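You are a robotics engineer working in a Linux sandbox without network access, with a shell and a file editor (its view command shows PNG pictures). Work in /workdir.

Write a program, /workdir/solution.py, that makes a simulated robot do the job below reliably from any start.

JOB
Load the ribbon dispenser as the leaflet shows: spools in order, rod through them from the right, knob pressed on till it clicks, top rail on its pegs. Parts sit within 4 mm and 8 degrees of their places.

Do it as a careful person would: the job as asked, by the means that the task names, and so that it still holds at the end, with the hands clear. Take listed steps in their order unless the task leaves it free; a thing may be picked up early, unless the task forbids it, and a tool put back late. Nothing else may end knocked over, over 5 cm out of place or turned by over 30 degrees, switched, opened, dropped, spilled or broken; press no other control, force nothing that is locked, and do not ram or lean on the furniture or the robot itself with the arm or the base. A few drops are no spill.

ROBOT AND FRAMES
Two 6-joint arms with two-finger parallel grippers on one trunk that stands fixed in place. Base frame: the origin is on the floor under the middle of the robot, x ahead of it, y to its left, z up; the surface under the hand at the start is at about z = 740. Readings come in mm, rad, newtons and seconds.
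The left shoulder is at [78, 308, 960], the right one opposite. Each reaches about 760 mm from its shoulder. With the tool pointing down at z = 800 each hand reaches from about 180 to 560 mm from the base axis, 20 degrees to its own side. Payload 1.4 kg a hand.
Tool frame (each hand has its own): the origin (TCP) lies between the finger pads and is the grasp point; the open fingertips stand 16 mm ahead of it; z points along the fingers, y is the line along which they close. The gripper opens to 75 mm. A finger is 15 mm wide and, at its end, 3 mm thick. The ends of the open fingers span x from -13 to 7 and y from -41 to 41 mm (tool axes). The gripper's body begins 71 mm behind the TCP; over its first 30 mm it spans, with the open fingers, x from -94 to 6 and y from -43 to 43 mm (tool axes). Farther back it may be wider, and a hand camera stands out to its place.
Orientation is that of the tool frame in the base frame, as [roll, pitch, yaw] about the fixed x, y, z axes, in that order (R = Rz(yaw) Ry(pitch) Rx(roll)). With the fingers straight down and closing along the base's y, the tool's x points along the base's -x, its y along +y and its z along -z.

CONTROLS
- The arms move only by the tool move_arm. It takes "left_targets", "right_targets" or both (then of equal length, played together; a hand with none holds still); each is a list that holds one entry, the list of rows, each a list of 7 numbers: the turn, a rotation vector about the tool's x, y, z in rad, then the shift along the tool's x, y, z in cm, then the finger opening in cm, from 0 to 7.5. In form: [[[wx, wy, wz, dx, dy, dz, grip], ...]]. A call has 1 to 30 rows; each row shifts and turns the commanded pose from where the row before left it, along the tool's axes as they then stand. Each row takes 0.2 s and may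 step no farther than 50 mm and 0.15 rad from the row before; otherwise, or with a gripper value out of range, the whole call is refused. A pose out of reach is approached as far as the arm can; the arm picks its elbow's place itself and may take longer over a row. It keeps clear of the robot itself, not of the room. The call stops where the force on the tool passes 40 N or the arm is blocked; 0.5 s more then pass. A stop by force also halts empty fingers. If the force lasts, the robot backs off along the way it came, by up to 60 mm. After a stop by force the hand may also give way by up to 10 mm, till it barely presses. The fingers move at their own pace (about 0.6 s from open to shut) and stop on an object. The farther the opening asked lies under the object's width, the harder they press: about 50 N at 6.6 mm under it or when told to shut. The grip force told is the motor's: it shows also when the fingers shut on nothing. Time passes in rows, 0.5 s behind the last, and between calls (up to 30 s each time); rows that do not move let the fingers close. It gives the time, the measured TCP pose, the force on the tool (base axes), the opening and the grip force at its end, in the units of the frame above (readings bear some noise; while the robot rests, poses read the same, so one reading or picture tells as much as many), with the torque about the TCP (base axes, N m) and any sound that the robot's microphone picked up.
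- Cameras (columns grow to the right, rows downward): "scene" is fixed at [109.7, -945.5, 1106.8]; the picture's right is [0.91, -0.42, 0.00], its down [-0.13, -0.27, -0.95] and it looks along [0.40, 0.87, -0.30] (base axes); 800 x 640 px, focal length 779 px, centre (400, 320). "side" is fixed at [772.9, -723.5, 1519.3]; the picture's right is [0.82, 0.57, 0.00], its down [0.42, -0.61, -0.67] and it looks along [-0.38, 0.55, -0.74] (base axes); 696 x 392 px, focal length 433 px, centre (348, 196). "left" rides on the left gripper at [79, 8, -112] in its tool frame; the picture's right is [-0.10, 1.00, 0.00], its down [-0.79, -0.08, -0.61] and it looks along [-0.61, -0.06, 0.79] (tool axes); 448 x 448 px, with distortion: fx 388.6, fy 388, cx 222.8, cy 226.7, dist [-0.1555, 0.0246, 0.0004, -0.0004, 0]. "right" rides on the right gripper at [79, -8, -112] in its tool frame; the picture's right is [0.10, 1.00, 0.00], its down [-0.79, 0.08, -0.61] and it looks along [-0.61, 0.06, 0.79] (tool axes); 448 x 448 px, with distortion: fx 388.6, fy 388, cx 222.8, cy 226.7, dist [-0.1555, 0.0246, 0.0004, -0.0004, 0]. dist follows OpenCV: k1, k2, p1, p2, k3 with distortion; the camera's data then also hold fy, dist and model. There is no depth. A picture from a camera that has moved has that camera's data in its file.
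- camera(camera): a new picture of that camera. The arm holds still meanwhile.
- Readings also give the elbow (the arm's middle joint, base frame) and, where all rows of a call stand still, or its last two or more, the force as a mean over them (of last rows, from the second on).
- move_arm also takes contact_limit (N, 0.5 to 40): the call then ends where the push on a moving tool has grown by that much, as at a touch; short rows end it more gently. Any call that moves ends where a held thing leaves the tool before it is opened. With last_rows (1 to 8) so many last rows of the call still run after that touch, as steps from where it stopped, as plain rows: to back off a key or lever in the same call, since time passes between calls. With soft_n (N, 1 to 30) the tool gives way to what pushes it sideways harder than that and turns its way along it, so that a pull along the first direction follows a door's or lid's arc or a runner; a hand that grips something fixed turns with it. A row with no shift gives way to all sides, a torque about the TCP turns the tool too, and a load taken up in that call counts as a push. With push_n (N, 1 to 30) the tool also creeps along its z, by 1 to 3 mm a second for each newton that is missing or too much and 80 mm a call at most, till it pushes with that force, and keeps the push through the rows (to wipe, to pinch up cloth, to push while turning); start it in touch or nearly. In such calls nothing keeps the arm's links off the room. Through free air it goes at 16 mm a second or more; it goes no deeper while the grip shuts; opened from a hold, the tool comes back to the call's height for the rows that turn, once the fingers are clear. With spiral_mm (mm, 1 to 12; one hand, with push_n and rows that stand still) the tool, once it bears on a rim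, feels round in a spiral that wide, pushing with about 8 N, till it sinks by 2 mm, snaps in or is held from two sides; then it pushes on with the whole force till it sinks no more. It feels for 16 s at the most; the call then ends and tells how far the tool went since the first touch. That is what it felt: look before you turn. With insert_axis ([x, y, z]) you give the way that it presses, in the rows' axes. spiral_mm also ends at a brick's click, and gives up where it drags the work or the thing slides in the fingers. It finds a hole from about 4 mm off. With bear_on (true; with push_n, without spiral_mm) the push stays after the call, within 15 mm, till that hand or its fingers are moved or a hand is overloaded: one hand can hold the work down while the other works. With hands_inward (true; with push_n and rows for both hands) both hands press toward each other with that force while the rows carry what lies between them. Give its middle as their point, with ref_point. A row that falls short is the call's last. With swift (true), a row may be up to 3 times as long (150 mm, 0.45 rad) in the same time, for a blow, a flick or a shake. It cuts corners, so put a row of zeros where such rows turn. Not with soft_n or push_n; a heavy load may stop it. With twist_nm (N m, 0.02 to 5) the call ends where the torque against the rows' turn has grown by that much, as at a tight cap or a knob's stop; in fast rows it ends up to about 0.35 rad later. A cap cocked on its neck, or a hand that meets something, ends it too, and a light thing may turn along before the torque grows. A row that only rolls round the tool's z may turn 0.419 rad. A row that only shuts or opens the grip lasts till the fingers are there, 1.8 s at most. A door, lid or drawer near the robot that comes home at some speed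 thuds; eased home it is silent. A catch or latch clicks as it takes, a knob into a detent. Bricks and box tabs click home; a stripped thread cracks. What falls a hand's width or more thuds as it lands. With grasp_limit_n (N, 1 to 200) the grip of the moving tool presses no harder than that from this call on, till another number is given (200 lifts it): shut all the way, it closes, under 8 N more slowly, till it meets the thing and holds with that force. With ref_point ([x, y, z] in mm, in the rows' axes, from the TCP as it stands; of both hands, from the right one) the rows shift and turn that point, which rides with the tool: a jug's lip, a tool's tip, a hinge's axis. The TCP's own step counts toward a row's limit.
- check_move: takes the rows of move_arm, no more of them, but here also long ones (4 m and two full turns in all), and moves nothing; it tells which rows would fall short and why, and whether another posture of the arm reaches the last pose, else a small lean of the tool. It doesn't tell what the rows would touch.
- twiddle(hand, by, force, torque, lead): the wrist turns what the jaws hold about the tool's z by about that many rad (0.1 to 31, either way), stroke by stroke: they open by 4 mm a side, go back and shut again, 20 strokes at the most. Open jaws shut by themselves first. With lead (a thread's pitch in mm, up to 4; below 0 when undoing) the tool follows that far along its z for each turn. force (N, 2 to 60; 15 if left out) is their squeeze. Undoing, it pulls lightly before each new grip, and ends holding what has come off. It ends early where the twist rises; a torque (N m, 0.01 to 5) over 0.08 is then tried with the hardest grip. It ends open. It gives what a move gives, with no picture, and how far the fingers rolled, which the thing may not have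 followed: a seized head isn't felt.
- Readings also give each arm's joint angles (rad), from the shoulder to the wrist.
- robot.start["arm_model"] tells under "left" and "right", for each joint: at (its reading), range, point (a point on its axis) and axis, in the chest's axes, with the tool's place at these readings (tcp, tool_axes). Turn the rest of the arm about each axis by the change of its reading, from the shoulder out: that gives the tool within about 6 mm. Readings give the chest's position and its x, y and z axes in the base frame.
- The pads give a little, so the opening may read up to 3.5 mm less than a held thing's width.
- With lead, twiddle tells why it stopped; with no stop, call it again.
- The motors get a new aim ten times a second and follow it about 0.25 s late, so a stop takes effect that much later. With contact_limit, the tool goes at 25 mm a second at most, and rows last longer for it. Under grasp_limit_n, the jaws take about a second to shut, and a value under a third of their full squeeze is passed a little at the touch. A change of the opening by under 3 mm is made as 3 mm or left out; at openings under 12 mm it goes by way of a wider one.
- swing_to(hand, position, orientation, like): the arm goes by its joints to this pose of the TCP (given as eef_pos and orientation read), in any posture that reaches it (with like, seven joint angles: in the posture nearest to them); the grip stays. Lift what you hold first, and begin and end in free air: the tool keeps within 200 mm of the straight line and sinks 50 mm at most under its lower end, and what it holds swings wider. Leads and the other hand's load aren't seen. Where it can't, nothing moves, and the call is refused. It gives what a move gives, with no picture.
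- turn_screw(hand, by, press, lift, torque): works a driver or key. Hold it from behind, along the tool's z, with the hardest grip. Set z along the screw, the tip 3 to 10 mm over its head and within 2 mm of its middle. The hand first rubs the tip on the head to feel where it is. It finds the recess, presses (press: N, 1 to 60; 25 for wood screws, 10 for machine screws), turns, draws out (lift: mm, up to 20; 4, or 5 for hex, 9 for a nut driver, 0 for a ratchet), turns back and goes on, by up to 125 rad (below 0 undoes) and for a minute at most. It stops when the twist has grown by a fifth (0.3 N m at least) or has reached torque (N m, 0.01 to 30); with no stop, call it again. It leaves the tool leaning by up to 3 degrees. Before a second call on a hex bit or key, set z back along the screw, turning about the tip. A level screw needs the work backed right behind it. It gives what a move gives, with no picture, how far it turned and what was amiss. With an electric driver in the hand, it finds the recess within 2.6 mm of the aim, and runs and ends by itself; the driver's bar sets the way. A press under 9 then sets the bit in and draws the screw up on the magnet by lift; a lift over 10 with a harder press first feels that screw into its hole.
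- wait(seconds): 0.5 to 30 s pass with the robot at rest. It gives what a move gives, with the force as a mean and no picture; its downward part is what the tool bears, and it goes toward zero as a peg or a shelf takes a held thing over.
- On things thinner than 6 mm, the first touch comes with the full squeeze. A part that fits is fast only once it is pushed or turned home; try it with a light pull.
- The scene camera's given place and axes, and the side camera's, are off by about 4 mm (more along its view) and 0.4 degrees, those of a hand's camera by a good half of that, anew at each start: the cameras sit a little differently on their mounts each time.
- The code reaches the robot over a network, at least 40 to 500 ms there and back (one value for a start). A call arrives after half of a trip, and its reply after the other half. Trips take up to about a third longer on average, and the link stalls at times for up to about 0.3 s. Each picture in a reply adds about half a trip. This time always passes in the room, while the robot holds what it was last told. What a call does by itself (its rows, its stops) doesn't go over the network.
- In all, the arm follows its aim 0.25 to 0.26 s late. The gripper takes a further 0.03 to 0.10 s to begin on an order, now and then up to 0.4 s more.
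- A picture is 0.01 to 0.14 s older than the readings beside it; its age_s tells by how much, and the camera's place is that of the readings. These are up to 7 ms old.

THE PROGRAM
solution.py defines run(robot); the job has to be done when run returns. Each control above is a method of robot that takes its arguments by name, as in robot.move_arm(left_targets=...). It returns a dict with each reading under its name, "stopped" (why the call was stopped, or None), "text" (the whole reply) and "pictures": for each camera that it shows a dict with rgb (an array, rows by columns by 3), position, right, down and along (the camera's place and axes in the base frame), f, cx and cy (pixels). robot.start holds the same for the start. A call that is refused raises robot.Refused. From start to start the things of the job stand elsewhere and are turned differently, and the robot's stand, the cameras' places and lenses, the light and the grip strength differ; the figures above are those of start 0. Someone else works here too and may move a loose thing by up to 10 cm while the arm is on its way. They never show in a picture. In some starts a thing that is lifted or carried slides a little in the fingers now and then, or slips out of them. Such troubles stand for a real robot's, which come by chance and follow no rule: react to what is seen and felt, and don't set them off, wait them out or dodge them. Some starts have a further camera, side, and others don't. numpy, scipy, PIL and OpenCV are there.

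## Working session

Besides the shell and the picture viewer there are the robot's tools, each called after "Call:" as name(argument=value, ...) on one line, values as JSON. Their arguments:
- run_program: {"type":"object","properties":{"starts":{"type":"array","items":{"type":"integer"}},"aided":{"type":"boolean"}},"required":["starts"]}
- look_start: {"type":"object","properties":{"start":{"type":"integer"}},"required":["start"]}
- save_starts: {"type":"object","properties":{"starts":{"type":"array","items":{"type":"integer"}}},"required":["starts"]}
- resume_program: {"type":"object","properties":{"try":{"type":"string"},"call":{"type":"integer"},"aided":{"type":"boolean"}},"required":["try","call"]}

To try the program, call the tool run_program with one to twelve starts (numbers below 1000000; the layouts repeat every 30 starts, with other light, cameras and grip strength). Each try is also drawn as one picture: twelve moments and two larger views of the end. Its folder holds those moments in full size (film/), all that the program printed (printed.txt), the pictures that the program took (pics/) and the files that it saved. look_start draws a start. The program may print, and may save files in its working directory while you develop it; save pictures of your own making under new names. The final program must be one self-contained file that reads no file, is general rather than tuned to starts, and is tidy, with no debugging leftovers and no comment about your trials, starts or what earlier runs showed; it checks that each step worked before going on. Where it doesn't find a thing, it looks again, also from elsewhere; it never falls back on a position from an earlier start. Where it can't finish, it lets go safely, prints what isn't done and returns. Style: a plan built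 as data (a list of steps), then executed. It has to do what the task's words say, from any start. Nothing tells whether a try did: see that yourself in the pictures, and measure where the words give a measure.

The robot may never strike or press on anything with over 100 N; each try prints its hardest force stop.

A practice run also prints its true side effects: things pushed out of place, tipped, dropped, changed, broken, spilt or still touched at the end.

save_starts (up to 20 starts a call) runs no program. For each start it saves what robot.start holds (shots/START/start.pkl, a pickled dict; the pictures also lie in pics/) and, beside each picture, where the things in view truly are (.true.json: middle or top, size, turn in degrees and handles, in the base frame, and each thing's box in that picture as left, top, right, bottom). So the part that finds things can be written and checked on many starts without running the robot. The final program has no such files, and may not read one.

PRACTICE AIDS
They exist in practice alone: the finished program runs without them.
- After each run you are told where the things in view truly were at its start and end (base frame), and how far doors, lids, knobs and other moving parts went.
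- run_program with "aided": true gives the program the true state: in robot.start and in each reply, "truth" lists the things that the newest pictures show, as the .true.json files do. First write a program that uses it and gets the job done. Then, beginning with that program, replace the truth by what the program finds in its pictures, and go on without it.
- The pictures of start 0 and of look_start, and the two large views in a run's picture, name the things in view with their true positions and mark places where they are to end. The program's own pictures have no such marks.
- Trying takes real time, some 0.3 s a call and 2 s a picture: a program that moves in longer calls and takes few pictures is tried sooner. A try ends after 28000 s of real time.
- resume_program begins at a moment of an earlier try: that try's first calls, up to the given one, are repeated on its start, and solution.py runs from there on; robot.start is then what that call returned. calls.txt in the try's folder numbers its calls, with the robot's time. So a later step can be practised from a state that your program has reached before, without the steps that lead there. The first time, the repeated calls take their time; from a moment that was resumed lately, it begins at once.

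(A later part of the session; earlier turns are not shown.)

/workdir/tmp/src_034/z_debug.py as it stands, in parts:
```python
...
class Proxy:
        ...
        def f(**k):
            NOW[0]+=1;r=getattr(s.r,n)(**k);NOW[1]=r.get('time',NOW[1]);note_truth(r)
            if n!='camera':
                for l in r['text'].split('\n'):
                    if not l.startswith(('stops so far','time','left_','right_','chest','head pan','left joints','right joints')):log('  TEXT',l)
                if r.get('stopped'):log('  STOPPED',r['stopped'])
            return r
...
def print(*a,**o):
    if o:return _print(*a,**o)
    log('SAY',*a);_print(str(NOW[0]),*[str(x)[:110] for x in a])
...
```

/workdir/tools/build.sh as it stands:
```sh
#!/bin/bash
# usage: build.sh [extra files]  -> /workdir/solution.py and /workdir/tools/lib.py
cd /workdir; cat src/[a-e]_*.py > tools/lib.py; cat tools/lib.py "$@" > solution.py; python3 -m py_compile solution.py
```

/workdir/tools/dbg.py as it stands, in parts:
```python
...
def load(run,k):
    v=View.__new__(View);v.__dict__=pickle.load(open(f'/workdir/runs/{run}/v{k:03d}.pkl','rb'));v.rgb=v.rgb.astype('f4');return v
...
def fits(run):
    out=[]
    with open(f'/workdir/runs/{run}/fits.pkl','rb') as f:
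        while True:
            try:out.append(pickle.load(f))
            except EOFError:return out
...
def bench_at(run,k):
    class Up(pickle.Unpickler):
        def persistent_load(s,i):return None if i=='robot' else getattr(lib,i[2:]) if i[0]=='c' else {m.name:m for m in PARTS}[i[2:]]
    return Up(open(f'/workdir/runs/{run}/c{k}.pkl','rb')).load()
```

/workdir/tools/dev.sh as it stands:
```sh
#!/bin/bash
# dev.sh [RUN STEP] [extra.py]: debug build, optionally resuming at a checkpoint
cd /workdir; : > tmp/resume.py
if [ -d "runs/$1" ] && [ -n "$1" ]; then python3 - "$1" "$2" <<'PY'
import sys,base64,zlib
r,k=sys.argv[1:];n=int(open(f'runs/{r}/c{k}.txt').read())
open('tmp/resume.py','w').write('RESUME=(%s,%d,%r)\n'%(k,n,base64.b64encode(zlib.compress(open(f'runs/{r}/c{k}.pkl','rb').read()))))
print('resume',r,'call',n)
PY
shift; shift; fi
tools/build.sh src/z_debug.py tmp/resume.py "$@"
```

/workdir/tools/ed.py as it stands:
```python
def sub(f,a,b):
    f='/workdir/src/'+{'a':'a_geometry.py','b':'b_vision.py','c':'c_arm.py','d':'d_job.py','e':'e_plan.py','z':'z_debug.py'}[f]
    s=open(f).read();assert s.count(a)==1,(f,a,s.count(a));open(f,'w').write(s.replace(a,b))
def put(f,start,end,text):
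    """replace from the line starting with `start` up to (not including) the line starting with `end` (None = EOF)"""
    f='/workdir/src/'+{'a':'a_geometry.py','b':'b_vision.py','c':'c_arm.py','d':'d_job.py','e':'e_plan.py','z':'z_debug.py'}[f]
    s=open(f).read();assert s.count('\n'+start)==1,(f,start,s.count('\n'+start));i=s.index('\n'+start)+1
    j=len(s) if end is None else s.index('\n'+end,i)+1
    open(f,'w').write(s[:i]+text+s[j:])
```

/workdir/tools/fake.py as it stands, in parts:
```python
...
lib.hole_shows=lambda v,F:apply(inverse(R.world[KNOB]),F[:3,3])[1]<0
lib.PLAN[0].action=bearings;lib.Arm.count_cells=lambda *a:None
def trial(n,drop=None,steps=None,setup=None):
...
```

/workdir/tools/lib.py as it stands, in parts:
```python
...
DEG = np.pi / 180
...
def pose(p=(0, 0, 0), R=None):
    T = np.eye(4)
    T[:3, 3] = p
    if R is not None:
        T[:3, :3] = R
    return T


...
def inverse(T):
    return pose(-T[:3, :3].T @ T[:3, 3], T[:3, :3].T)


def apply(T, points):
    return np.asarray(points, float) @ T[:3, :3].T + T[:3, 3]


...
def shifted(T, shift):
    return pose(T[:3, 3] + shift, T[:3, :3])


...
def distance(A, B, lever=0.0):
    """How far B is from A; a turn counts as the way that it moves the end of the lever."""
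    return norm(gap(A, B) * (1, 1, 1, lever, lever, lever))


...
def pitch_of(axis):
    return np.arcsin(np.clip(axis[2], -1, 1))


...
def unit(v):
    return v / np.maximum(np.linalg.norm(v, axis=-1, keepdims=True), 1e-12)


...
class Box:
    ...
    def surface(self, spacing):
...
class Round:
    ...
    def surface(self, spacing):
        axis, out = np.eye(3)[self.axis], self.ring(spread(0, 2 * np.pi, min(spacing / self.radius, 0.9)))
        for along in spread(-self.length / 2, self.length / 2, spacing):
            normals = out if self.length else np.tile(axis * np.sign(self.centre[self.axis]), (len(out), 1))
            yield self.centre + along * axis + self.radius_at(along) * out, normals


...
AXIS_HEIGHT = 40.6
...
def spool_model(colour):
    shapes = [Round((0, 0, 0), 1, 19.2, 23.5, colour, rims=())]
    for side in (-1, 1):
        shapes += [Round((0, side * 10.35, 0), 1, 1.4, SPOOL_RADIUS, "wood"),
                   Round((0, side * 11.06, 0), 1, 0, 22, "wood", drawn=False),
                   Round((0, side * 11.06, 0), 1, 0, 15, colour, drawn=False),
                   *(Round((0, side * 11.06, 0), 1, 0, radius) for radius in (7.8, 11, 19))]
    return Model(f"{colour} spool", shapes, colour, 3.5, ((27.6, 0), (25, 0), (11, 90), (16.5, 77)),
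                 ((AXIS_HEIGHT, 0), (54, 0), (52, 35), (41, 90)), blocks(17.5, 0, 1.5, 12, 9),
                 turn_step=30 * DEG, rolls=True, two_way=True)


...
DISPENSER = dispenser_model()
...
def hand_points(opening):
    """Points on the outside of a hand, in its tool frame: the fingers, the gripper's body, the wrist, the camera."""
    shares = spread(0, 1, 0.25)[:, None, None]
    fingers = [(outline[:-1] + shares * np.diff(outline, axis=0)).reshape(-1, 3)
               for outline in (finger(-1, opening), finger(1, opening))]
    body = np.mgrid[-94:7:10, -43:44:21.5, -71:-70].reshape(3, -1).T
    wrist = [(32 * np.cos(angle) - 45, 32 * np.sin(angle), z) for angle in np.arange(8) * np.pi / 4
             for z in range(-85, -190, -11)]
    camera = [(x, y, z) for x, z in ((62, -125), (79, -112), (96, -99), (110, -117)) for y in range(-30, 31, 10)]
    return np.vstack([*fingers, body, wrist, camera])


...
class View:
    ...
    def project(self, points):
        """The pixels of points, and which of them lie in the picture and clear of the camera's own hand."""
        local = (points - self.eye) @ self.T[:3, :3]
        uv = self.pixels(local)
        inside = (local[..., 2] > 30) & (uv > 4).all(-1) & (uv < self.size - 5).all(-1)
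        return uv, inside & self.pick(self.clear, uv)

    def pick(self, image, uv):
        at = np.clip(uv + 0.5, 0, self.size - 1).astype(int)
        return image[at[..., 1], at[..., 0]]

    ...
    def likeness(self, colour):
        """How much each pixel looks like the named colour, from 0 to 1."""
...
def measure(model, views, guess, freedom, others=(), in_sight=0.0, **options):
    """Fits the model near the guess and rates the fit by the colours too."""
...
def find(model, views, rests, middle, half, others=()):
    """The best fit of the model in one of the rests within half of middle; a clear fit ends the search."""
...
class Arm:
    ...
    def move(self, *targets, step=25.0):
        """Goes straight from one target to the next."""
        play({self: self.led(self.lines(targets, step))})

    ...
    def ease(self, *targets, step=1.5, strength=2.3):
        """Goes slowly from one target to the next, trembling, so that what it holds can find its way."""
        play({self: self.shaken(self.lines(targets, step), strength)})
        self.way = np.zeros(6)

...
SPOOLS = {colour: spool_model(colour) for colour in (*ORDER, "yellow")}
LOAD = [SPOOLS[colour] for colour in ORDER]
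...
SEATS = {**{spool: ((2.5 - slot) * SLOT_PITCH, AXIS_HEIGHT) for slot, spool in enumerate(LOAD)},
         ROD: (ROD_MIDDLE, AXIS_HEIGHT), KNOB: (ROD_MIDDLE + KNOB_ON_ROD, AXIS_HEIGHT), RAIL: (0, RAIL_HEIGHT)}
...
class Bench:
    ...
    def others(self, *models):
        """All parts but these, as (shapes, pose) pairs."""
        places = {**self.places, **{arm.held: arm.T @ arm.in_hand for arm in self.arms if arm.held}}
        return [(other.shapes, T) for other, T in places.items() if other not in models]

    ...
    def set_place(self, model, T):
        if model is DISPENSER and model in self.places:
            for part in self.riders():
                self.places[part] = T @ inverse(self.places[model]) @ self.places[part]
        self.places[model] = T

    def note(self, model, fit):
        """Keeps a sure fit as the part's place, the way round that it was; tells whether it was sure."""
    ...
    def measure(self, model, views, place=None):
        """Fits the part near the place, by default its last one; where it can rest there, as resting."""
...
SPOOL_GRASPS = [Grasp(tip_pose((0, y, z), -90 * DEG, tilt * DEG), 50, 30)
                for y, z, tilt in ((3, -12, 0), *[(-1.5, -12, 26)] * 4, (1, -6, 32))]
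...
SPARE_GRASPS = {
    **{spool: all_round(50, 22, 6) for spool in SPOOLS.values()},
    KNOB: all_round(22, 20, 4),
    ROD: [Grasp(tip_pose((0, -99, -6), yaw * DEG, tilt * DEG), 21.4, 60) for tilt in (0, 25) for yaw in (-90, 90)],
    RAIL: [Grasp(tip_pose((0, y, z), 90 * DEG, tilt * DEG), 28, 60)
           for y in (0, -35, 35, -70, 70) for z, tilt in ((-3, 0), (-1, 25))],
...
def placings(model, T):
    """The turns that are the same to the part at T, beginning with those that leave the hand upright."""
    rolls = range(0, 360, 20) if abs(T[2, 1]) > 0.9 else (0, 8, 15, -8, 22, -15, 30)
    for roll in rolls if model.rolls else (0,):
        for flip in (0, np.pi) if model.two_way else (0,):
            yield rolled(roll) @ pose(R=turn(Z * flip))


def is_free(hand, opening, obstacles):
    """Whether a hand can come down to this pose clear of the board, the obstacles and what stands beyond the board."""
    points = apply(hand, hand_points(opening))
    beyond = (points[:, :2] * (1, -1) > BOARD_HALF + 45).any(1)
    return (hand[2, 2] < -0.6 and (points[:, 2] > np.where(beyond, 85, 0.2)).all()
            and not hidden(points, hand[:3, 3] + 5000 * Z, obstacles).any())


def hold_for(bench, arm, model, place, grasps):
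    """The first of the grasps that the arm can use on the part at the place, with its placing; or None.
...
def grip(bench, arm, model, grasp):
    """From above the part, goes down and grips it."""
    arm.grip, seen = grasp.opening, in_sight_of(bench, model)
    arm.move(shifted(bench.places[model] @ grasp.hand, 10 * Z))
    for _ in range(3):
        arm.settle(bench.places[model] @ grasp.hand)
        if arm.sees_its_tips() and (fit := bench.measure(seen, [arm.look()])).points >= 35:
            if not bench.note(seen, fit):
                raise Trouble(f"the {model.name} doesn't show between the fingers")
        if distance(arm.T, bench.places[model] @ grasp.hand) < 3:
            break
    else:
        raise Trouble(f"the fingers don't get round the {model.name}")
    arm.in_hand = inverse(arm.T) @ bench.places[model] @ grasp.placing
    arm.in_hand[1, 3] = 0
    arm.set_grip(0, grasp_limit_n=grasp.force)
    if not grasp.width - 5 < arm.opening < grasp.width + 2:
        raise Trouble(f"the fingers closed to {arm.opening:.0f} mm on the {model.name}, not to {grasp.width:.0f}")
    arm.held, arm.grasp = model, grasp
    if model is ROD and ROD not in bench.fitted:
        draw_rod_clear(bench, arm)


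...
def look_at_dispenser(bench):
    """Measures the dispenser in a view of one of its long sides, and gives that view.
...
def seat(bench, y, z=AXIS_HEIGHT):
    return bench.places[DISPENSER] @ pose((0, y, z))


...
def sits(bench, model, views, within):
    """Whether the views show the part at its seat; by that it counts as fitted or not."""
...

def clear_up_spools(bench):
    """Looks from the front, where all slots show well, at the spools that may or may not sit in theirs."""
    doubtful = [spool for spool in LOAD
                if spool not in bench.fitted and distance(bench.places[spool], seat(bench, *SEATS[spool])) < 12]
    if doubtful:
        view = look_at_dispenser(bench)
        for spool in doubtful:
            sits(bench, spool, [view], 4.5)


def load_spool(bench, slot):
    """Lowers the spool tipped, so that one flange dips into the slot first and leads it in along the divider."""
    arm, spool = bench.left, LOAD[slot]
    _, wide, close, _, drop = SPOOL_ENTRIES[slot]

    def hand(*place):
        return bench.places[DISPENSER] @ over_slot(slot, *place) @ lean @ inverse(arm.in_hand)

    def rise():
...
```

```bash
cd /workdir/tools; cat > /tmp/e1.py <<'E'
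from ed import *
put('d','def clear_up_spools','def load_spool','''def ribbon_shows(view, spool, place):
    """Whether the view has the spool's colour all over where its ribbon would be at the place."""
    points, normals = (np.vstack(part) for part in zip(*replace(spool.shapes[0], length=15).surface(2.5)))
    points, normals = apply(place, points), normals @ place[:3, :3].T
    uv, ok = view.project(points)
    ok &= (unit(view.eye - points) * normals).sum(1) > 0.3
    return ok.sum() > 60 and view.pick(view.likeness(spool.colour), uv[ok]).mean() > 0.65


def look_into_slots(bench, spools):
    """Looks from the front, where all slots show well, which of the spools sit in theirs."""
    view = look_at_dispenser(bench)
    for spool in spools:
        place = seat(bench, *SEATS[spool])
        if not sits(bench, spool, [view], 4.5) and ribbon_shows(view, spool, place):
            bench.places[spool] = place
            bench.fitted.add(spool)


def clear_up_spools(bench):
    """Looks at the spools that may or may not sit in their slots."""
    doubtful = [spool for spool in LOAD
                if spool not in bench.fitted and distance(bench.places[spool], seat(bench, *SEATS[spool])) < 12]
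    if doubtful:
        look_into_slots(bench, doubtful)


''')
sub('d','''    view = look_at_dispenser(bench)
    if amiss := [spool.name for spool in LOAD if not sits(bench, spool, [view], 4.5)]:
''','''    look_into_slots(bench, LOAD)
    if amiss := [spool.name for spool in LOAD if spool not in bench.fitted]:
''')
sub('d','(0, 8, 15, -8, 22, -15, 30)','(0, 8, 15, 18, -8, 22, -15, 30)')
sub('d','np.where(beyond, 85, 0.2)','np.where(beyond, 75, 0.2)')
sub('b','''    return np.vstack([*fingers, body, wrist, camera])''','''    wedges = [(-97, side * (opening / 2 + 3), -60) for side in (-1, 1)]
    return np.vstack([*fingers, wedges, body, wrist, camera])''')
sub('d','''    arm.move(shifted(bench.places[model] @ grasp.hand, 10 * Z))
    for _ in range(3):''','''    arm.ease(shifted(bench.places[model] @ grasp.hand, 10 * Z), step=7)
    for _ in range(3):''')
sub('b','((AXIS_HEIGHT, 0), (54, 0), (52, 35), (41, 90))','((AXIS_HEIGHT, 0), (54, 0), (52, 35), (41, 90), (84, 40))')
E
PYTHONPATH=.:$PYTHONPATH python3 /tmp/e1.py; sed -i 's/^lib.PLAN\[0\].action=bearings;/lib.ribbon_shows=lambda *a:False;lib.PLAN[0].action=bearings;/' fake.py; ./build.sh
cat > /tmp/v3.py <<'E'
from dbg import *
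import re
for run in sorted(glob.glob('/workdir/runs/035_start*')):
    run=run.split('/')[-1];F=fits(run);seen=set();out=[]
    for n,vs,T,sup,mer in F:
        if n=='dispenser' and len(vs)==1 and vs[0] not in seen:
            v=load(run,vs[0])
            e=apply(inverse(T),v.eye)
            if v.tag=='right' and abs(e[1])<60 and abs(e[0])>100 and e[2]>190:
                seen.add(vs[0]);out.append('%d:'%vs[0]+''.join('x' if ribbon_shows(v,sp,T@pose((0,*SEATS[sp]))) else '.' for sp in LOAD))
    print(run[9:],*out[:9])
E
PYTHONPATH=.:$PYTHONPATH python3 /tmp/v3.py; (python3 fake.py $(seq 0 14) > /tmp/f1.txt 2>&1 & python3 fake.py $(seq 15 29) > /tmp/f2.txt 2>&1; wait); cat /tmp/f1.txt /tmp/f2.txt
```

```text
1020 9:...... 12:...... 15:...... 30:...... 33:...... 59:xxxxxx
1023 9:...... 12:...... 33:xxx... 46:xxxxxx
1029 9:...... 12:...... 33:xxx... 42:xxxxx. 47:xxxxxx
1032 9:...... 10:...... 12:...... 44:xxxxx. 47:xxxxx. 53:xxxxxx 54:xxxxxx 64:xxxxxx 65:xxxxxx
1037 9:...... 21:...... 24:...... 45:xxx... 58:xxxxxx
1041 9:...... 12:...... 50:xxxxxx 51:xxxxxx 61:xxxxxx 62:xxxxxx 63:xxxxxx 73:xxxxxx 74:xxxxxx
1043 9:...... 12:......
1050 9:...... 12:...... 15:...... 43:x..... 46:x..... 67:xxxxxx 68:xxxxxx 78:xxxxxx 79:xxxxxx
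1053 9:...... 12:......
1059 9:...... 10:...... 13:...... 25:x..... 43:xxxxx. 48:xxxxxx 61:xxxxxx 64:xxxxxx
1063 9:...... 12:...... 37:xxxx.. 46:xxxxxx 69:xxxxxx 72:xxxxxx 92:xxxxxx 102:xxxxxx 105:xxxxxx
1066 9:...... 12:...... 15:...... 51:xxxxxx
0 t 553 cpu 13 fitted 9 D [-25.  75.] 0 near 49 push the rod 
1 t 554 cpu 14 fitted 9 D [-10.  60.] 0 near 49 push the rod 
2 t 520 cpu 13 fitted 9 D [ 5. 15.] 0 near 49 push the rod {('find the parts', 'right', 'BODY'): -9}
3 t 532 cpu 13 fitted 9 D [-100.  -15.] 0 near 49 push the rod 
4 t 558 cpu 15 fitted 9 D [-10. -45.] 0 near 49 push the rod 
5 t 532 cpu 10 fitted 9 D [-10.  60.] 0 near 49 push the rod 
6 t 557 cpu 11 fitted 9 D [-25. -30.] 0 near 49 push the rod 
7 t 562 cpu 10 fitted 9 D [-70.  45.] 0 near 49 push the rod 
8 t 555 cpu 10 fitted 9 D [-100.  -15.] 0 near 49 push the rod 
9 t 534 cpu 10 fitted 9 D [-100.   60.] 0 near 49 push the rod 
10 t 531 cpu 9 fitted 9 D [-25. -30.] 0 near 49 push the rod 
11 t 526 cpu 8 fitted 9 D [-25. -30.] 0 near 49 push the rod 
12 t 526 cpu 9 fitted 9 D [-100.  -15.] 0 near 49 push the rod 
13 t 526 cpu 9 fitted 9 D [-85.  60.] 0 near 49 push the rod 
14 t 524 cpu 9 fitted 9 D [-10. -30.] 0 near 49 push the rod 
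15 t 556 cpu 12 fitted 9 D [-10. -45.] 0 near 49 push the rod 
16 t 553 cpu 13 fitted 9 D [-25.  75.] 0 near 49 push the rod 
17 t 540 cpu 14 fitted 9 D [-10. -45.] 0 near 49 push the rod 
18 t 555 cpu 15 fitted 9 D [-10.  30.] 0 near 49 push the rod 
19 t 520 cpu 12 fitted 9 D [-10.  15.] 0 near 49 push the rod 
20 t 525 cpu 10 fitted 9 D [-10.  60.] 0 near 49 push the rod 
21 t 536 cpu 9 fitted 9 D [-55. -15.] 0 near 49 push the rod 
22 t 547 cpu 11 fitted 9 D [-25.  45.] 0 near 49 push the rod 
23 t 574 cpu 16 fitted 9 D [ 35. -45.] 0 near 49 push the rod 
24 t 553 cpu 11 fitted 9 D [-70. -15.] 0 near 49 push the rod 
25 t 558 cpu 10 fitted 9 D [-10.  30.] 0 near 49 push the rod 
26 t 557 cpu 11 fitted 9 D [ 5. -0.] 0 near 49 push the rod 
27 t 521 cpu 8 fitted 9 D [-10.  45.] 0 near 49 push the rod 
28 t 555 cpu 11 fitted 9 D [-10. -30.] 0 near 49 push the rod 
29 t 551 cpu 12 fitted 9 D [-55. -15.] 0 near 49 push the rod 
```

```bash
cd /workdir/tools; grep -n "FIND blue\|SAY\|STEP 8" ../runs/035_start1043/log.txt | tail -12; cat > /tmp/v4.py <<'E'
from dbg import *
run='035_start1043';F=fits(run)
L=[f for f in F if f[0]=='blue spool' and len(f[1])>3][1]
print(L[1]);vs=[load(run,k) for k in L[1]]
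b=bench_at(run,8)
D=[T for n,ks,T,_,_ in F if n=='dispenser' and ks==L[1]][-1];b.set_place(DISPENSER,D)
m=SPOOLS['blue']
t=time.time();f=find(m,vs,m.perches,D[:2,3],(70,220),b.others(m));print(apply(inverse(D),f.T[:3,3]),pitch_of(f.T[:3,1])/DEG,f.support,f.merit,f.sure,time.time()-t)
g=b.measure(m,vs,f.T);print(g.support,g.merit,g.sure);b.note(m,g)
print([ (a.name,k) for a in b.arms for k,gr in enumerate([SPOOL_GRASPS[5]]+SPARE_GRASPS[m]) if hold_for(b,a,m,b.places[m],[gr])])
E
PYTHONPATH=.:$PYTHONPATH python3 /tmp/v4.py
```

```text
200:274/702 SAY load the blue spool: can't find the blue spool
216:302/774   FIND blue spool [166.4 178.    7.3] yaw -28.54 pitch 77.29 sup 0.27 merit 0.05
217:302/774   FIND blue spool [ 32.2 -75.3  49.4] yaw 23.13 pitch 34.40 sup 0.41 merit 0.16
230:323/830   FIND blue spool [ 64.6 -48.7  24.7] yaw 72.18 pitch -0.51 sup 0.26 merit 0.05
231:323/830   FIND blue spool [ 33.3 -73.1  50.1] yaw 9.16 pitch 34.13 sup 0.45 merit 0.19
232:323/830 SAY load the blue spool: can't find the blue spool
248:351/902   FIND blue spool [163.6 181.2   7.1] yaw 2.69 pitch 74.18 sup 0.29 merit 0.05
249:351/902   FIND blue spool [ 32.7 -72.8  49.2] yaw 2.59 pitch 38.39 sup 0.51 merit 0.17
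262:372/958   FIND blue spool [ 64.1 -49.   24.3] yaw 74.88 pitch -0.15 sup 0.27 merit 0.05
263:372/958   FIND blue spool [ 34.7 -72.1  40.6] yaw 2.63 pitch -0.37 sup 0.46 merit 0.18
264:372/958 SAY load the blue spool: can't find the blue spool
266:379/1002 SAY Not done: load the blue spool; lay the knob ready; check the spools; push the rod through; press the knob on; centre the rod; put the rail on its pegs; check the whole
[0, 1, 2, 3, 4, 5, 6, 7, 8]
[ 25.93 177.31  82.49] 55.38573437583647 0.33288590604026846 0.02807002500599131 False 2.382983446121216
0.32666666666666666 0.02812550557715777 False
[('left', 0), ('left', 1), ('left', 2), ('left', 3), ('left', 4), ('left', 5), ('left', 6), ('left', 7), ('left', 8), ('left', 9), ('left', 10), ('left', 11), ('left', 12), ('right', 0), ('right', 3), ('right', 4), ('right', 9), ('right', 10)]
```

```bash
cd /workdir/tools; cat > /tmp/v4.py <<'E'
from dbg import *
run='035_start1043';F=fits(run)
Ls=[f for f in F if f[0]=='blue spool' and len(f[1])>3]
b=bench_at(run,8);m=SPOOLS['blue'];seen=[]
for L in Ls:
    if L[1] in seen or 0 in L[1]:continue
    seen.append(L[1]);vs=[load(run,k) for k in L[1]]
    D=[T for n,ks,T,_,_ in F if n=='dispenser' and max(ks)<=max(L[1])][-1];b.set_place(DISPENSER,D)
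    t=time.time();f=find(m,vs,m.perches,D[:2,3],(70,220),b.others(m));print(L[1][0],apply(inverse(D),f.T[:3,3]),pitch_of(f.T[:3,1])/DEG,f.support,f.merit,f.sure,time.time()-t)
    if f.sure:
        g=b.measure(m,vs,f.T);print(g.support,g.merit,g.sure);b.note(m,g)
        print([ (a.name,k) for a in b.arms for k,gr in enumerate([SPOOL_GRASPS[5]]+SPARE_GRASPS[m]) if hold_for(b,a,m,b.places[m],[gr])])
E
PYTHONPATH=.:$PYTHONPATH python3 /tmp/v4.py
```

```text
36 [ -1.5  -70.    83.98] 25.4590680442303 0.875 0.7270966991243611 True 14.182401895523071
0.8852201257861635 0.7360548296989706 True
[('left', 0), ('left', 3), ('left', 4), ('left', 9), ('left', 10), ('right', 0), ('right', 1), ('right', 2), ('right', 3), ('right', 4), ('right', 5), ('right', 6), ('right', 7), ('right', 8)]
36 [ -1.06 -64.17  84.4 ] 39.49293883718908 0.5158582089552238 0.3219071877819684 False 25.239827871322632
54 [ -1.42 -69.98  83.98] 25.524925123190254 0.8812199036918138 0.717432994070325 True 12.308172464370728
0.8808373590982287 0.7214631185942075 True
[('left', 0), ('left', 3), ('left', 4), ('left', 9), ('left', 10), ('right', 0), ('right', 1), ('right', 2), ('right', 3), ('right', 4), ('right', 5), ('right', 6), ('right', 7), ('right', 8)]
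54 [ -1.04 -65.52  85.09] 34.532954469998785 0.6107899807321773 0.41880547991096356 True 22.60723090171814
0.6467181467181468 0.46305772905745884 True
[('left', 0), ('left', 9), ('left', 10), ('right', 0), ('right', 1), ('right', 2), ('right', 3), ('right', 4), ('right', 5), ('right', 6), ('right', 7), ('right', 8), ('right', 9), ('right', 10)]
72 [ -1.44 -68.71  84.17] 28.630016693243967 0.8460365853658537 0.6847683530581173 True 11.714510679244995
0.8493150684931506 0.6837651754162187 True
[('left', 0), ('left', 9), ('left', 10), ('right', 0), ('right', 1), ('right', 2), ('right', 3), ('right', 4), ('right', 5), ('right', 6), ('right', 7), ('right', 8), ('right', 9), ('right', 10)]
72 [ -1.07 -65.51  85.13] 35.17544963530924 0.58195211786372 0.39835109176727207 True 22.249617338180542
0.6509615384615385 0.4803351018762401 True
[('left', 0), ('left', 9), ('left', 10), ('right', 0), ('right', 1), ('right', 2), ('right', 3), ('right', 4), ('right', 5), ('right', 6), ('right', 7), ('right', 8), ('right', 9), ('right', 10)]
90 [ -1.45 -69.89  84.02] 25.779073183407327 0.8744186046511628 0.7322381412410061 True 11.653069257736206
0.8796875 0.7308526772392809 True
[('left', 0), ('left', 3), ('left', 4), ('left', 9), ('left', 10), ('right', 0), ('right', 1), ('right', 2), ('right', 3), ('right', 4), ('right', 5), ('right', 6), ('right', 7), ('right', 8)]
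90 [ -1.09 -65.07  85.26] 35.866197384136456 0.5790458372310571 0.40085527992803205 True 23.056777477264404
0.6589371980676328 0.485494012889983 True
[('left', 0), ('left', 9), ('left', 10), ('right', 0), ('right', 1), ('right', 2), ('right', 3), ('right', 4), ('right', 5), ('right', 6), ('right', 7), ('right', 8), ('right', 9), ('right', 10)]
```

```bash
cd /workdir; sed -i 's/(41, 90), (84, 40))/(41, 90), (84, 30))/' src/b_vision.py; tools/dev.sh; grep -c STAGE solution.py; awk 'length>120' tools/lib.py
```

```text
0
```

Call:
run_program(starts=[2010,2012,2015,2019,2021,2023,2026,2030,2033,2035,2037,2039])

```text
start 2010: the program ran to its end; ended at 1103 s after 398 calls; force stops 0; side effects: none; picture: runs/036_start2010/film.png
truly, at the start (base frame, mm): ribbon dispenser middle [433.0, -196.0, 789.0], turned 86.0 degrees; red satin spool middle [499.0, 106.0, 774.0], turned -115.0 degrees; black satin spool middle [409.0, 50.0, 774.0], turned -114.0 degrees; pink satin spool middle [498.0, -6.0, 774.0], turned -113.0 degrees; green satin spool middle [499.0, 162.0, 774.0], turned -116.0 degrees; white satin spool middle [409.0, 106.0, 774.0], turned -115.0 degrees; blue satin spool middle [499.0, 50.0, 774.0], turned -114.0 degrees; spool rod middle [513.0, -413.0, 766.0], turned -180.0 degrees; red top rail middle [303.0, -413.0, 757.0], turned -90.0 degrees; red end knob middle [309.0, 27.0, 763.0], turned -90.0 degrees; grey project board middle [403.0, -173.0, 753.0], turned -90.0 degrees; yellow satin spool middle [409.0, 162.0, 774.0], turned -116.0 degrees; ribbon dispenser leaflet middle [732.0, -259.0, 873.0], turned -78.0 degrees
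truly, at the end (base frame, mm): ribbon dispenser middle [380.0, -88.0, 789.0], turned -89.0 degrees; red satin spool middle [379.0, -21.0, 786.0], turned -179.0 degrees; black satin spool middle [379.0, -48.0, 786.0], turned -179.0 degrees; pink satin spool middle [379.0, -75.0, 786.0], turned -179.0 degrees; green satin spool middle [380.0, -101.0, 786.0], turned -179.0 degrees; white satin spool middle [380.0, -129.0, 786.0], turned -179.0 degrees; blue satin spool middle [380.0, -156.0, 786.0], turned 1.0 degrees; spool rod middle [379.0, -90.0, 786.0], turned -179.0 degrees; red top rail middle [380.0, -89.0, 824.0], turned -89.0 degrees; red end knob middle [378.0, 18.0, 786.0], turned -179.0 degrees; yellow satin spool middle [409.0, 162.0, 774.0], turned -10.0 degrees; grey project board middle [403.0, -173.0, 753.0], turned -90.0 degrees
232 push the rod through: the dispenser isn't where it was seen

start 2012: the program ran to its end; ended at 1071 s after 402 calls; force stops 0; side effects: none; picture: runs/036_start2012/film.png
truly, at the start (base frame, mm): ribbon dispenser middle [410.0, -116.0, 789.0], turned -84.0 degrees; red satin spool middle [462.0, 178.0, 774.0], turned -51.0 degrees; black satin spool middle [371.0, 124.0, 774.0], turned -50.0 degrees; pink satin spool middle [460.0, 66.0, 774.0], turned -49.0 degrees; green satin spool middle [464.0, 234.0, 774.0], turned -52.0 degrees; white satin spool middle [372.0, 180.0, 774.0], turned -51.0 degrees; blue satin spool middle [461.0, 122.0, 774.0], turned -50.0 degrees; spool rod middle [465.0, -341.0, 766.0], turned 179.0 degrees; red top rail middle [255.0, -336.0, 757.0], turned -91.0 degrees; red end knob middle [270.0, 103.0, 763.0], turned -92.0 degrees; yellow satin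 spool middle [374.0, 236.0, 774.0], turned -52.0 degrees; grey project board middle [361.0, -99.0, 753.0], turned -91.0 degrees; ribbon dispenser leaflet middle [670.0, 79.0, 873.0], turned -87.0 degrees
truly, at the end (base frame, mm): ribbon dispenser middle [363.0, -100.0, 789.0], turned -92.0 degrees; red satin spool middle [365.0, -33.0, 786.0], turned 178.0 degrees; black satin spool middle [365.0, -58.0, 786.0], turned -2.0 degrees; pink satin spool middle [363.0, -86.0, 786.0], turned -2.0 degrees; green satin spool middle [362.0, -113.0, 786.0], turned 178.0 degrees; white satin spool middle [361.0, -140.0, 786.0], turned -2.0 degrees; blue satin spool middle [361.0, -168.0, 786.0], turned 178.0 degrees; spool rod middle [363.0, -102.0, 786.0], turned 178.0 degrees; red top rail middle [362.0, -101.0, 824.0], turned -92.0 degrees; red end knob middle [366.0, 6.0, 786.0], turned -2.0 degrees; yellow satin spool middle [374.0, 236.0, 774.0], turned -4.0 degrees; grey project board middle [361.0, -99.0, 753.0], turned -91.0 degrees; grey basket middle [610.0, -650.0, 780.0], turned -180.0 degrees; red t-shirt middle [620.0, -653.0, 776.0], its own corners (two of the hem, then the upper outer ends) [[615.0, -574.0, 745.0], [623.0, -646.0, 745.0], [521.0, -702.0, 745.0], [696.0, -598.0, 745.0]], the middle of its top edge [597.0, -737.0, 749.0], 20% lying open; ribbon dispenser leaflet middle [670.0, 79.0, 873.0], turned -87.0 degrees
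237 press the knob on: stopped in row 13 (left hand): the held thing left the tool; the commanded pose is now the

start 2015: the program ran to its end; ended at 1038 s after 363 calls; force stops 0; side effects: none; picture: runs/036_start2015/film.png
truly, at the start (base frame, mm): ribbon dispenser middle [461.0, -154.0, 789.0], turned 36.0 degrees; red satin spool middle [483.0, 127.0, 774.0], turned -27.0 degrees; black satin spool middle [393.0, 72.0, 774.0], turned -26.0 degrees; pink satin spool middle [482.0, 15.0, 774.0], turned -26.0 degrees; green satin spool middle [484.0, 183.0, 774.0], turned -27.0 degrees; white satin spool middle [393.0, 128.0, 774.0], turned -26.0 degrees; blue satin spool middle [483.0, 71.0, 774.0], turned -26.0 degrees; spool rod middle [494.0, -392.0, 766.0], turned 180.0 degrees; red top rail middle [284.0, -390.0, 757.0], turned -90.0 degrees; red end knob middle [293.0, 50.0, 763.0], turned -92.0 degrees; grey project board middle [386.0, -151.0, 753.0], turned -90.0 degrees; yellow satin spool middle [394.0, 184.0, 774.0], turned -27.0 degrees
truly, at the end (base frame, mm): ribbon dispenser middle [362.0, -95.0, 789.0], turned -91.0 degrees; red satin spool middle [363.0, -27.0, 786.0], turned -1.0 degrees; black satin spool middle [363.0, -54.0, 786.0], turned -1.0 degrees; pink satin spool middle [362.0, -80.0, 786.0], turned -1.0 degrees; green satin spool middle [362.0, -108.0, 786.0], turned 179.0 degrees; white satin spool middle [361.0, -135.0, 786.0], turned 179.0 degrees; blue satin spool middle [361.0, -161.0, 786.0], turned -1.0 degrees; spool rod middle [362.0, -97.0, 786.0], turned 179.0 degrees; red top rail middle [362.0, -95.0, 824.0], turned -91.0 degrees; red end knob middle [364.0, 11.0, 786.0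], turned 179.0 degrees; yellow satin spool middle [394.0, 184.0, 774.0], turned -7.0 degrees; grey project board middle [386.0, -151.0, 753.0], turned -90.0 degrees
38 turn the dispenser to face the robot: stopped in row 6 (right hand): the held thing left the tool; the command

start 2019: the program ran to its end; ended at 867 s after 315 calls; force stops 0; side effects: none; picture: runs/036_start2019/film.png
truly, at the start (base frame, mm): ribbon dispenser middle [468.0, -220.0, 789.0], turned -171.0 degrees; red satin spool middle [518.0, 72.0, 774.0], turned -77.0 degrees; black satin spool middle [429.0, 14.0, 774.0], turned -76.0 degrees; pink satin spool middle [520.0, -40.0, 774.0], turned -75.0 degrees; green satin spool middle [516.0, 128.0, 774.0], turned -78.0 degrees; white satin spool middle [428.0, 70.0, 774.0], turned -77.0 degrees; blue satin spool middle [519.0, 16.0, 774.0], turned -76.0 degrees; spool rod middle [543.0, -447.0, 766.0], turned -179.0 degrees; red top rail middle [333.0, -451.0, 757.0], turned -89.0 degrees; red end knob middle [329.0, -11.0, 763.0], turned -89.0 degrees; grey project board middle [428.0, -209.0, 753.0], turned -89.0 degrees; yellow satin spool middle [426.0, 126.0, 774.0], turned -78.0 degrees; ribbon dispenser leaflet middle [745.0, -204.0, 873.0], turned -90.0 degrees
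truly, at the end (base frame, mm): ribbon dispenser middle [343.0, -150.0, 789.0], turned -89.0 degrees; red satin spool middle [341.0, -83.0, 786.0], turned -179.0 degrees; black satin spool middle [342.0, -109.0, 786.0], turned -179.0 degrees; pink satin spool middle [342.0, -136.0, 786.0], turned -179.0 degrees; green satin spool middle [343.0, -164.0, 786.0], turned -179.0 degrees; white satin spool middle [344.0, -190.0, 786.0], turned 1.0 degrees; blue satin spool middle [344.0, -217.0, 786.0], turned 1.0 degrees; spool rod middle [343.0, -152.0, 786.0], turned 1.0 degrees; red top rail middle [343.0, -150.0, 824.0], turned 91.0 degrees; red end knob middle [340.0, -44.0, 786.0], turned 1.0 degrees; yellow satin spool middle [426.0, 126.0, 774.0], turned 1.0 degrees; grey project board middle [428.0, -209.0, 753.0], turned -89.0 degrees

start 2021: the program ran to its end; ended at 882 s after 307 calls; force stops 0; side effects: none; picture: runs/036_start2021/film.png
truly, at the start (base frame, mm): ribbon dispenser middle [502.0, -17.0, 789.0], turned -8.0 degrees; red satin spool middle [527.0, 264.0, 774.0], turned -30.0 degrees; black satin spool middle [437.0, 208.0, 774.0], turned -30.0 degrees; pink satin spool middle [527.0, 152.0, 774.0], turned -29.0 degrees; green satin spool middle [526.0, 320.0, 774.0], turned -30.0 degrees; white satin spool middle [437.0, 264.0, 774.0], turned -30.0 degrees; blue satin spool middle [527.0, 208.0, 774.0], turned -30.0 degrees; spool rod middle [544.0, -255.0, 766.0], turned -179.0 degrees; red top rail middle [334.0, -256.0, 757.0], turned -90.0 degrees; red end knob middle [337.0, 184.0, 763.0], turned -91.0 degrees; grey project board middle [433.0, -15.0, 753.0], turned -90.0 degrees; yellow satin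 spool middle [436.0, 320.0, 774.0], turned -30.0 degrees
truly, at the end (base frame, mm): ribbon dispenser middle [405.0, -50.0, 789.0], turned -89.0 degrees; red satin spool middle [404.0, 18.0, 786.0], turned -179.0 degrees; black satin spool middle [404.0, -9.0, 786.0], turned -179.0 degrees; pink satin spool middle [405.0, -36.0, 786.0], turned -179.0 degrees; green satin spool middle [405.0, -64.0, 786.0], turned -179.0 degrees; white satin spool middle [406.0, -90.0, 786.0], turned 1.0 degrees; blue satin spool middle [406.0, -117.0, 786.0], turned -179.0 degrees; spool rod middle [405.0, -53.0, 786.0], turned 1.0 degrees; red top rail middle [405.0, -50.0, 824.0], turned -89.0 degrees; red end knob middle [403.0, 55.0, 786.0], turned 1.0 degrees; yellow satin spool middle [437.0, 320.0, 774.0], turned 0.0 degrees; grey project board middle [433.0, -15.0, 753.0], turned -90.0 degrees

start 2023: the program ran to its end; ended at 928 s after 313 calls; force stops 0; side effects: none; picture: runs/036_start2023/film.png
truly, at the start (base frame, mm): ribbon dispenser middle [370.0, -186.0, 789.0], turned -7.0 degrees; red satin spool middle [540.0, 95.0, 774.0], turned -169.0 degrees; black satin spool middle [451.0, 38.0, 774.0], turned -169.0 degrees; pink satin spool middle [541.0, -17.0, 774.0], turned -169.0 degrees; green satin spool middle [539.0, 151.0, 774.0], turned -169.0 degrees; white satin spool middle [450.0, 94.0, 774.0], turned -169.0 degrees; blue satin spool middle [541.0, 39.0, 774.0], turned -169.0 degrees; spool rod middle [561.0, -423.0, 766.0], turned -179.0 degrees; red top rail middle [351.0, -426.0, 757.0], turned -89.0 degrees; red end knob middle [351.0, 14.0, 763.0], turned -88.0 degrees; grey project board middle [448.0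, -185.0, 753.0], turned -89.0 degrees; yellow satin spool middle [449.0, 150.0, 774.0], turned -169.0 degrees
truly, at the end (base frame, mm): ribbon dispenser middle [349.0, -128.0, 789.0], turned -90.0 degrees; red satin spool middle [349.0, -60.0, 786.0], turned 0.0 degrees; black satin spool middle [350.0, -87.0, 786.0], turned 0.0 degrees; pink satin spool middle [350.0, -114.0, 786.0], turned -180.0 degrees; green satin spool middle [349.0, -142.0, 786.0], turned -180.0 degrees; white satin spool middle [350.0, -169.0, 786.0], turned 0.0 degrees; blue satin spool middle [349.0, -195.0, 786.0], turned -180.0 degrees; spool rod middle [349.0, -130.0, 786.0], turned 0.0 degrees; red top rail middle [350.0, -128.0, 824.0], turned -90.0 degrees; red end knob middle [349.0, -22.0, 786.0], turned 180.0 degrees; yellow satin spool middle [449.0, 150.0, 774.0], turned -41.0 degrees; grey project board middle [448.0, -185.0, 753.0], turned -89.0 degrees

start 2026: the program ran to its end; ended at 1095 s after 424 calls; force stops 0; side effects: none; picture: runs/036_start2026/film.png
truly, at the start (base frame, mm): ribbon dispenser middle [334.0, -227.0, 789.0], turned 154.0 degrees; red satin spool middle [506.0, 84.0, 774.0], turned -174.0 degrees; black satin spool middle [415.0, 29.0, 774.0], turned -174.0 degrees; pink satin spool middle [505.0, -28.0, 774.0], turned -174.0 degrees; green satin spool middle [506.0, 140.0, 774.0], turned -174.0 degrees; white satin spool middle [416.0, 85.0, 774.0], turned -174.0 degrees; blue satin spool middle [505.0, 28.0, 774.0], turned -174.0 degrees; spool rod middle [516.0, -435.0, 766.0], turned 180.0 degrees; red top rail middle [306.0, -433.0, 757.0], turned -91.0 degrees; red end knob middle [315.0, 7.0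, 763.0], turned -89.0 degrees; grey project board middle [408.0, -194.0, 753.0], turned -91.0 degrees; yellow satin spool middle [416.0, 141.0, 774.0], turned -174.0 degrees
truly, at the end (base frame, mm): ribbon dispenser middle [384.0, -121.0, 789.0], turned -90.0 degrees; red satin spool middle [384.0, -53.0, 786.0], turned 0.0 degrees; black satin spool middle [384.0, -80.0, 786.0], turned 0.0 degrees; pink satin spool middle [384.0, -107.0, 786.0], turned 0.0 degrees; green satin spool middle [384.0, -134.0, 786.0], turned 180.0 degrees; white satin spool middle [384.0, -162.0, 786.0], turned 0.0 degrees; blue satin spool middle [383.0, -189.0, 786.0], turned 180.0 degrees; spool rod middle [384.0, -124.0, 786.0], turned 0.0 degrees; red top rail middle [384.0, -121.0, 824.0], turned -90.0 degrees; red end knob middle [384.0, -16.0, 786.0], turned 0.0 degrees; yellow satin spool middle [416.0, 141.0, 774.0], turned -162.0 degrees; grey project board middle [408.0, -194.0, 753.0], turned -91.0 degrees
55 turn the dispenser to face the robot: stopped in row 4 (right hand): the held thing left the tool; the command
296 press the knob on: stopped in row 16 (left hand): the held thing left the tool; the commanded pose is now the

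start 2030: the program ran to its end; ended at 851 s after 303 calls; force stops 0; side effects: none; picture: runs/036_start2030/film.png
truly, at the start (base frame, mm): ribbon dispenser middle [418.0, -196.0, 789.0], turned -161.0 degrees; red satin spool middle [487.0, 123.0, 774.0], turned -73.0 degrees; black satin spool middle [395.0, 71.0, 774.0], turned -71.0 degrees; pink satin spool middle [483.0, 11.0, 774.0], turned -70.0 degrees; green satin spool middle [490.0, 179.0, 774.0], turned -75.0 degrees; white satin spool middle [398.0, 127.0, 774.0], turned -73.0 degrees; blue satin spool middle [485.0, 67.0, 774.0], turned -71.0 degrees; spool rod middle [480.0, -397.0, 766.0], turned 178.0 degrees; red top rail middle [270.0, -387.0, 757.0], turned -93.0 degrees; red end knob middle [294.0, 52.0, 763.0], turned -93.0 degrees; grey project board middle [380.0, -152.0, 753.0], turned -93.0 degrees; yellow satin spool middle [400.0, 182.0, 774.0], turned -75.0 degrees; ribbon dispenser leaflet middle [700.0, -197.0, 873.0], turned -99.0 degrees
truly, at the end (base frame, mm): ribbon dispenser middle [375.0, -79.0, 789.0], turned -93.0 degrees; red satin spool middle [378.0, -11.0, 786.0], turned -3.0 degrees; black satin spool middle [377.0, -38.0, 786.0], turned -3.0 degrees; pink satin spool middle [375.0, -65.0, 786.0], turned -3.0 degrees; green satin spool middle [374.0, -91.0, 786.0], turned 177.0 degrees; white satin spool middle [373.0, -119.0, 786.0], turned -3.0 degrees; blue satin spool middle [371.0, -146.0, 786.0], turned -3.0 degrees; spool rod middle [374.0, -82.0, 786.0], turned 177.0 degrees; red top rail middle [375.0, -80.0, 824.0], turned -93.0 degrees; red end knob middle [379.0, 26.0, 786.0], turned 177.0 degrees; yellow satin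 spool middle [400.0, 182.0, 774.0], turned -3.0 degrees; grey project board middle [380.0, -152.0, 753.0], turned -93.0 degrees

start 2033: the program ran to its end; ended at 1314 s after 484 calls; force stops 0; side effects: none; picture: runs/036_start2033/film.png
truly, at the start (base frame, mm): ribbon dispenser middle [350.0, -146.0, 789.0], turned -85.0 degrees; red satin spool middle [404.0, 231.0, 774.0], turned 82.0 degrees; black satin spool middle [315.0, 174.0, 774.0], turned 73.0 degrees; pink satin spool middle [405.0, 119.0, 774.0], turned 66.0 degrees; green satin spool middle [403.0, 287.0, 774.0], turned 90.0 degrees; white satin spool middle [314.0, 230.0, 774.0], turned 81.0 degrees; blue satin spool middle [405.0, 175.0, 774.0], turned 74.0 degrees; spool rod middle [425.0, -288.0, 766.0], turned -179.0 degrees; red top rail middle [215.0, -290.0, 757.0], turned -89.0 degrees; red end knob middle [215.0, 150.0, 763.0], turned -90.0 degrees; grey project board middle [312.0, -49.0, 753.0], turned -89.0 degrees; yellow satin spool middle [313.0, 286.0, 774.0], turned 90.0 degrees; ribbon dispenser leaflet middle [616.0, -27.0, 873.0], turned -92.0 degrees
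truly, at the end (base frame, mm): ribbon dispenser middle [350.0, -81.0, 789.0], turned -89.0 degrees; red satin spool middle [349.0, -12.0, 786.0], turned 1.0 degrees; black satin spool middle [350.0, -39.0, 786.0], turned 1.0 degrees; pink satin spool middle [350.0, -66.0, 786.0], turned 1.0 degrees; green satin spool middle [350.0, -94.0, 786.0], turned -179.0 degrees; white satin spool middle [350.0, -120.0, 786.0], turned 1.0 degrees; blue satin spool middle [350.0, -148.0, 786.0], turned 1.0 degrees; spool rod middle [350.0, -82.0, 786.0], turned -179.0 degrees; red top rail middle [200.0, -291.0, 756.0], turned -89.0 degrees; red end knob middle [349.0, 26.0, 786.0], turned 1.0 degrees; yellow satin spool middle [313.0, 286.0, 774.0], turned 1.0 degrees; grey basket middle [560.0, -650.0, 780.0], turned -180.0 degrees; red t-shirt middle [570.0, -653.0, 776.0], its own corners (two of the hem, then the upper outer ends) [[565.0, -574.0, 745.0], [573.0, -646.0, 745.0], [471.0, -702.0, 745.0], [646.0, -598.0, 745.0]], the middle of its top edge [547.0, -737.0, 749.0], 20% lying open; grey project board middle [312.0, -49.0, 753.0], turned -89.0 degrees
292 put the rail on its pegs: the fingers closed to 0 mm on the rail, not to 28
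330 put the rail on its pegs: the fingers closed to 0 mm on the rail, not to 28
379 put the rail on its pegs: can't find the rail
428 put the rail on its pegs: can't find the rail
477 put the rail on its pegs: can't find the rail
484 Not done: put the rail on its pegs; check the whole

start 2035: the program ran to its end; ended at 978 s after 353 calls; force stops 0; side effects: none; picture: runs/036_start2035/film.png
truly, at the start (base frame, mm): ribbon dispenser middle [455.0, -137.0, 789.0], turned 66.0 degrees; red satin spool middle [485.0, 153.0, 774.0], turned -25.0 degrees; black satin spool middle [393.0, 101.0, 774.0], turned -25.0 degrees; pink satin spool middle [481.0, 42.0, 774.0], turned -25.0 degrees; green satin spool middle [487.0, 209.0, 774.0], turned -25.0 degrees; white satin spool middle [395.0, 157.0, 774.0], turned -25.0 degrees; blue satin spool middle [483.0, 98.0, 774.0], turned -25.0 degrees; spool rod middle [482.0, -366.0, 766.0], turned 178.0 degrees; red top rail middle [272.0, -358.0, 757.0], turned -92.0 degrees; red end knob middle [292.0, 81.0, 763.0], turned -93.0 degrees; grey project board middle [380.0, -122.0, 753.0], turned -92.0 degrees; yellow satin spool middle [397.0, 213.0, 774.0], turned -25.0 degrees; ribbon dispenser leaflet middle [695.0, -115.0, 873.0], turned -95.0 degrees
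truly, at the end (base frame, mm): ribbon dispenser middle [371.0, -97.0, 789.0], turned -92.0 degrees; red satin spool middle [374.0, -28.0, 786.0], turned -2.0 degrees; black satin spool middle [373.0, -55.0, 786.0], turned -2.0 degrees; pink satin spool middle [372.0, -82.0, 786.0], turned -2.0 degrees; green satin spool middle [371.0, -109.0, 786.0], turned -2.0 degrees; white satin spool middle [370.0, -137.0, 786.0], turned 178.0 degrees; blue satin spool middle [369.0, -164.0, 786.0], turned 178.0 degrees; spool rod middle [371.0, -100.0, 786.0], turned 178.0 degrees; red top rail middle [372.0, -96.0, 824.0], turned -92.0 degrees; red end knob middle [375.0, 8.0, 786.0], turned -2.0 degrees; yellow satin spool middle [397.0, 213.0, 774.0], turned -12.0 degrees; grey project board middle [380.0, -122.0, 753.0], turned -92.0 degrees
37 turn the dispenser to face the robot: stopped in row 5 (right hand): the held thing left the tool; the command

start 2037: the program ran to its end; ended at 940 s after 323 calls; force stops 0; side effects: none; picture: runs/036_start2037/film.png
truly, at the start (base frame, mm): ribbon dispenser middle [323.0, -148.0, 789.0], turned -121.0 degrees; red satin spool middle [478.0, 148.0, 774.0], turned -172.0 degrees; black satin spool middle [387.0, 94.0, 774.0], turned -172.0 degrees; pink satin spool middle [476.0, 36.0, 774.0], turned -172.0 degrees; green satin spool middle [480.0, 204.0, 774.0], turned -172.0 degrees; white satin spool middle [388.0, 150.0, 774.0], turned -172.0 degrees; blue satin spool middle [477.0, 92.0, 774.0], turned -172.0 degrees; spool rod middle [481.0, -372.0, 766.0], turned 179.0 degrees; red top rail middle [271.0, -366.0, 757.0], turned -91.0 degrees; red end knob middle [286.0, 73.0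, 763.0], turned -90.0 degrees; grey project board middle [377.0, -129.0, 753.0], turned -91.0 degrees; yellow satin spool middle [390.0, 206.0, 774.0], turned -172.0 degrees
truly, at the end (base frame, mm): ribbon dispenser middle [369.0, -102.0, 789.0], turned -92.0 degrees; red satin spool middle [372.0, -34.0, 786.0], turned -2.0 degrees; black satin spool middle [371.0, -60.0, 786.0], turned -2.0 degrees; pink satin spool middle [370.0, -87.0, 786.0], turned -2.0 degrees; green satin spool middle [369.0, -115.0, 786.0], turned -2.0 degrees; white satin spool middle [367.0, -142.0, 786.0], turned 178.0 degrees; spool rod middle [369.0, -103.0, 786.0], turned 178.0 degrees; red top rail middle [369.0, -101.0, 824.0], turned -92.0 degrees; red end knob middle [373.0, 5.0, 786.0], turned 178.0 degrees; yellow satin spool middle [390.0, 206.0, 774.0], turned -170.0 degrees; grey project board middle [377.0, -129.0, 753.0], turned -91.0 degrees; grey basket middle [610.0, -700.0, 780.0], turned 180.0 degrees

start 2039: the program ran to its end; ended at 1213 s after 440 calls; force stops 0; side effects: none; picture: runs/036_start2039/film.png
truly, at the start (base frame, mm): ribbon dispenser middle [348.0, -54.0, 789.0], turned 162.0 degrees; red satin spool middle [509.0, 220.0, 774.0], turned -166.0 degrees; black satin spool middle [422.0, 160.0, 774.0], turned -166.0 degrees; pink satin spool middle [514.0, 108.0, 774.0], turned -166.0 degrees; green satin spool middle [507.0, 275.0, 774.0], turned -166.0 degrees; white satin spool middle [419.0, 216.0, 774.0], turned -166.0 degrees; blue satin spool middle [511.0, 164.0, 774.0], turned -166.0 degrees; spool rod middle [545.0, -298.0, 766.0], turned -177.0 degrees; red top rail middle [336.0, -307.0,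 757.0], turned -88.0 degrees; red end knob middle [323.0, 133.0, 763.0], turned -86.0 degrees; grey project board middle [426.0, -63.0, 753.0], turned -88.0 degrees; yellow satin spool middle [417.0, 272.0, 774.0], turned -166.0 degrees
truly, at the end (base frame, mm): ribbon dispenser middle [341.0, -81.0, 789.0], turned -88.0 degrees; red satin spool middle [339.0, -13.0, 786.0], turned -178.0 degrees; black satin spool middle [340.0, -40.0, 786.0], turned 2.0 degrees; pink satin spool middle [340.0, -67.0, 786.0], turned -178.0 degrees; green satin spool middle [342.0, -95.0, 786.0], turned 2.0 degrees; white satin spool middle [342.0, -121.0, 786.0], turned -178.0 degrees; blue satin spool middle [344.0, -148.0, 786.0], turned -178.0 degrees; spool rod middle [341.0, -84.0, 786.0], turned -178.0 degrees; red top rail middle [342.0, -81.0, 824.0], turned -88.0 degrees; red end knob middle [337.0, 24.0, 786.0], turned -178.0 degrees; yellow satin spool middle [417.0, 272.0, 774.0], turned 2.0 degrees; grey project board middle [426.0, -63.0, 753.0], turned -88.0 degrees
36 turn the dispenser to face the robot: stopped in row 6 (right hand): the held thing left the tool; the command
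183 load the green spool: stopped in row 15 (left hand): the held thing left the tool; the commanded pose is now t
```

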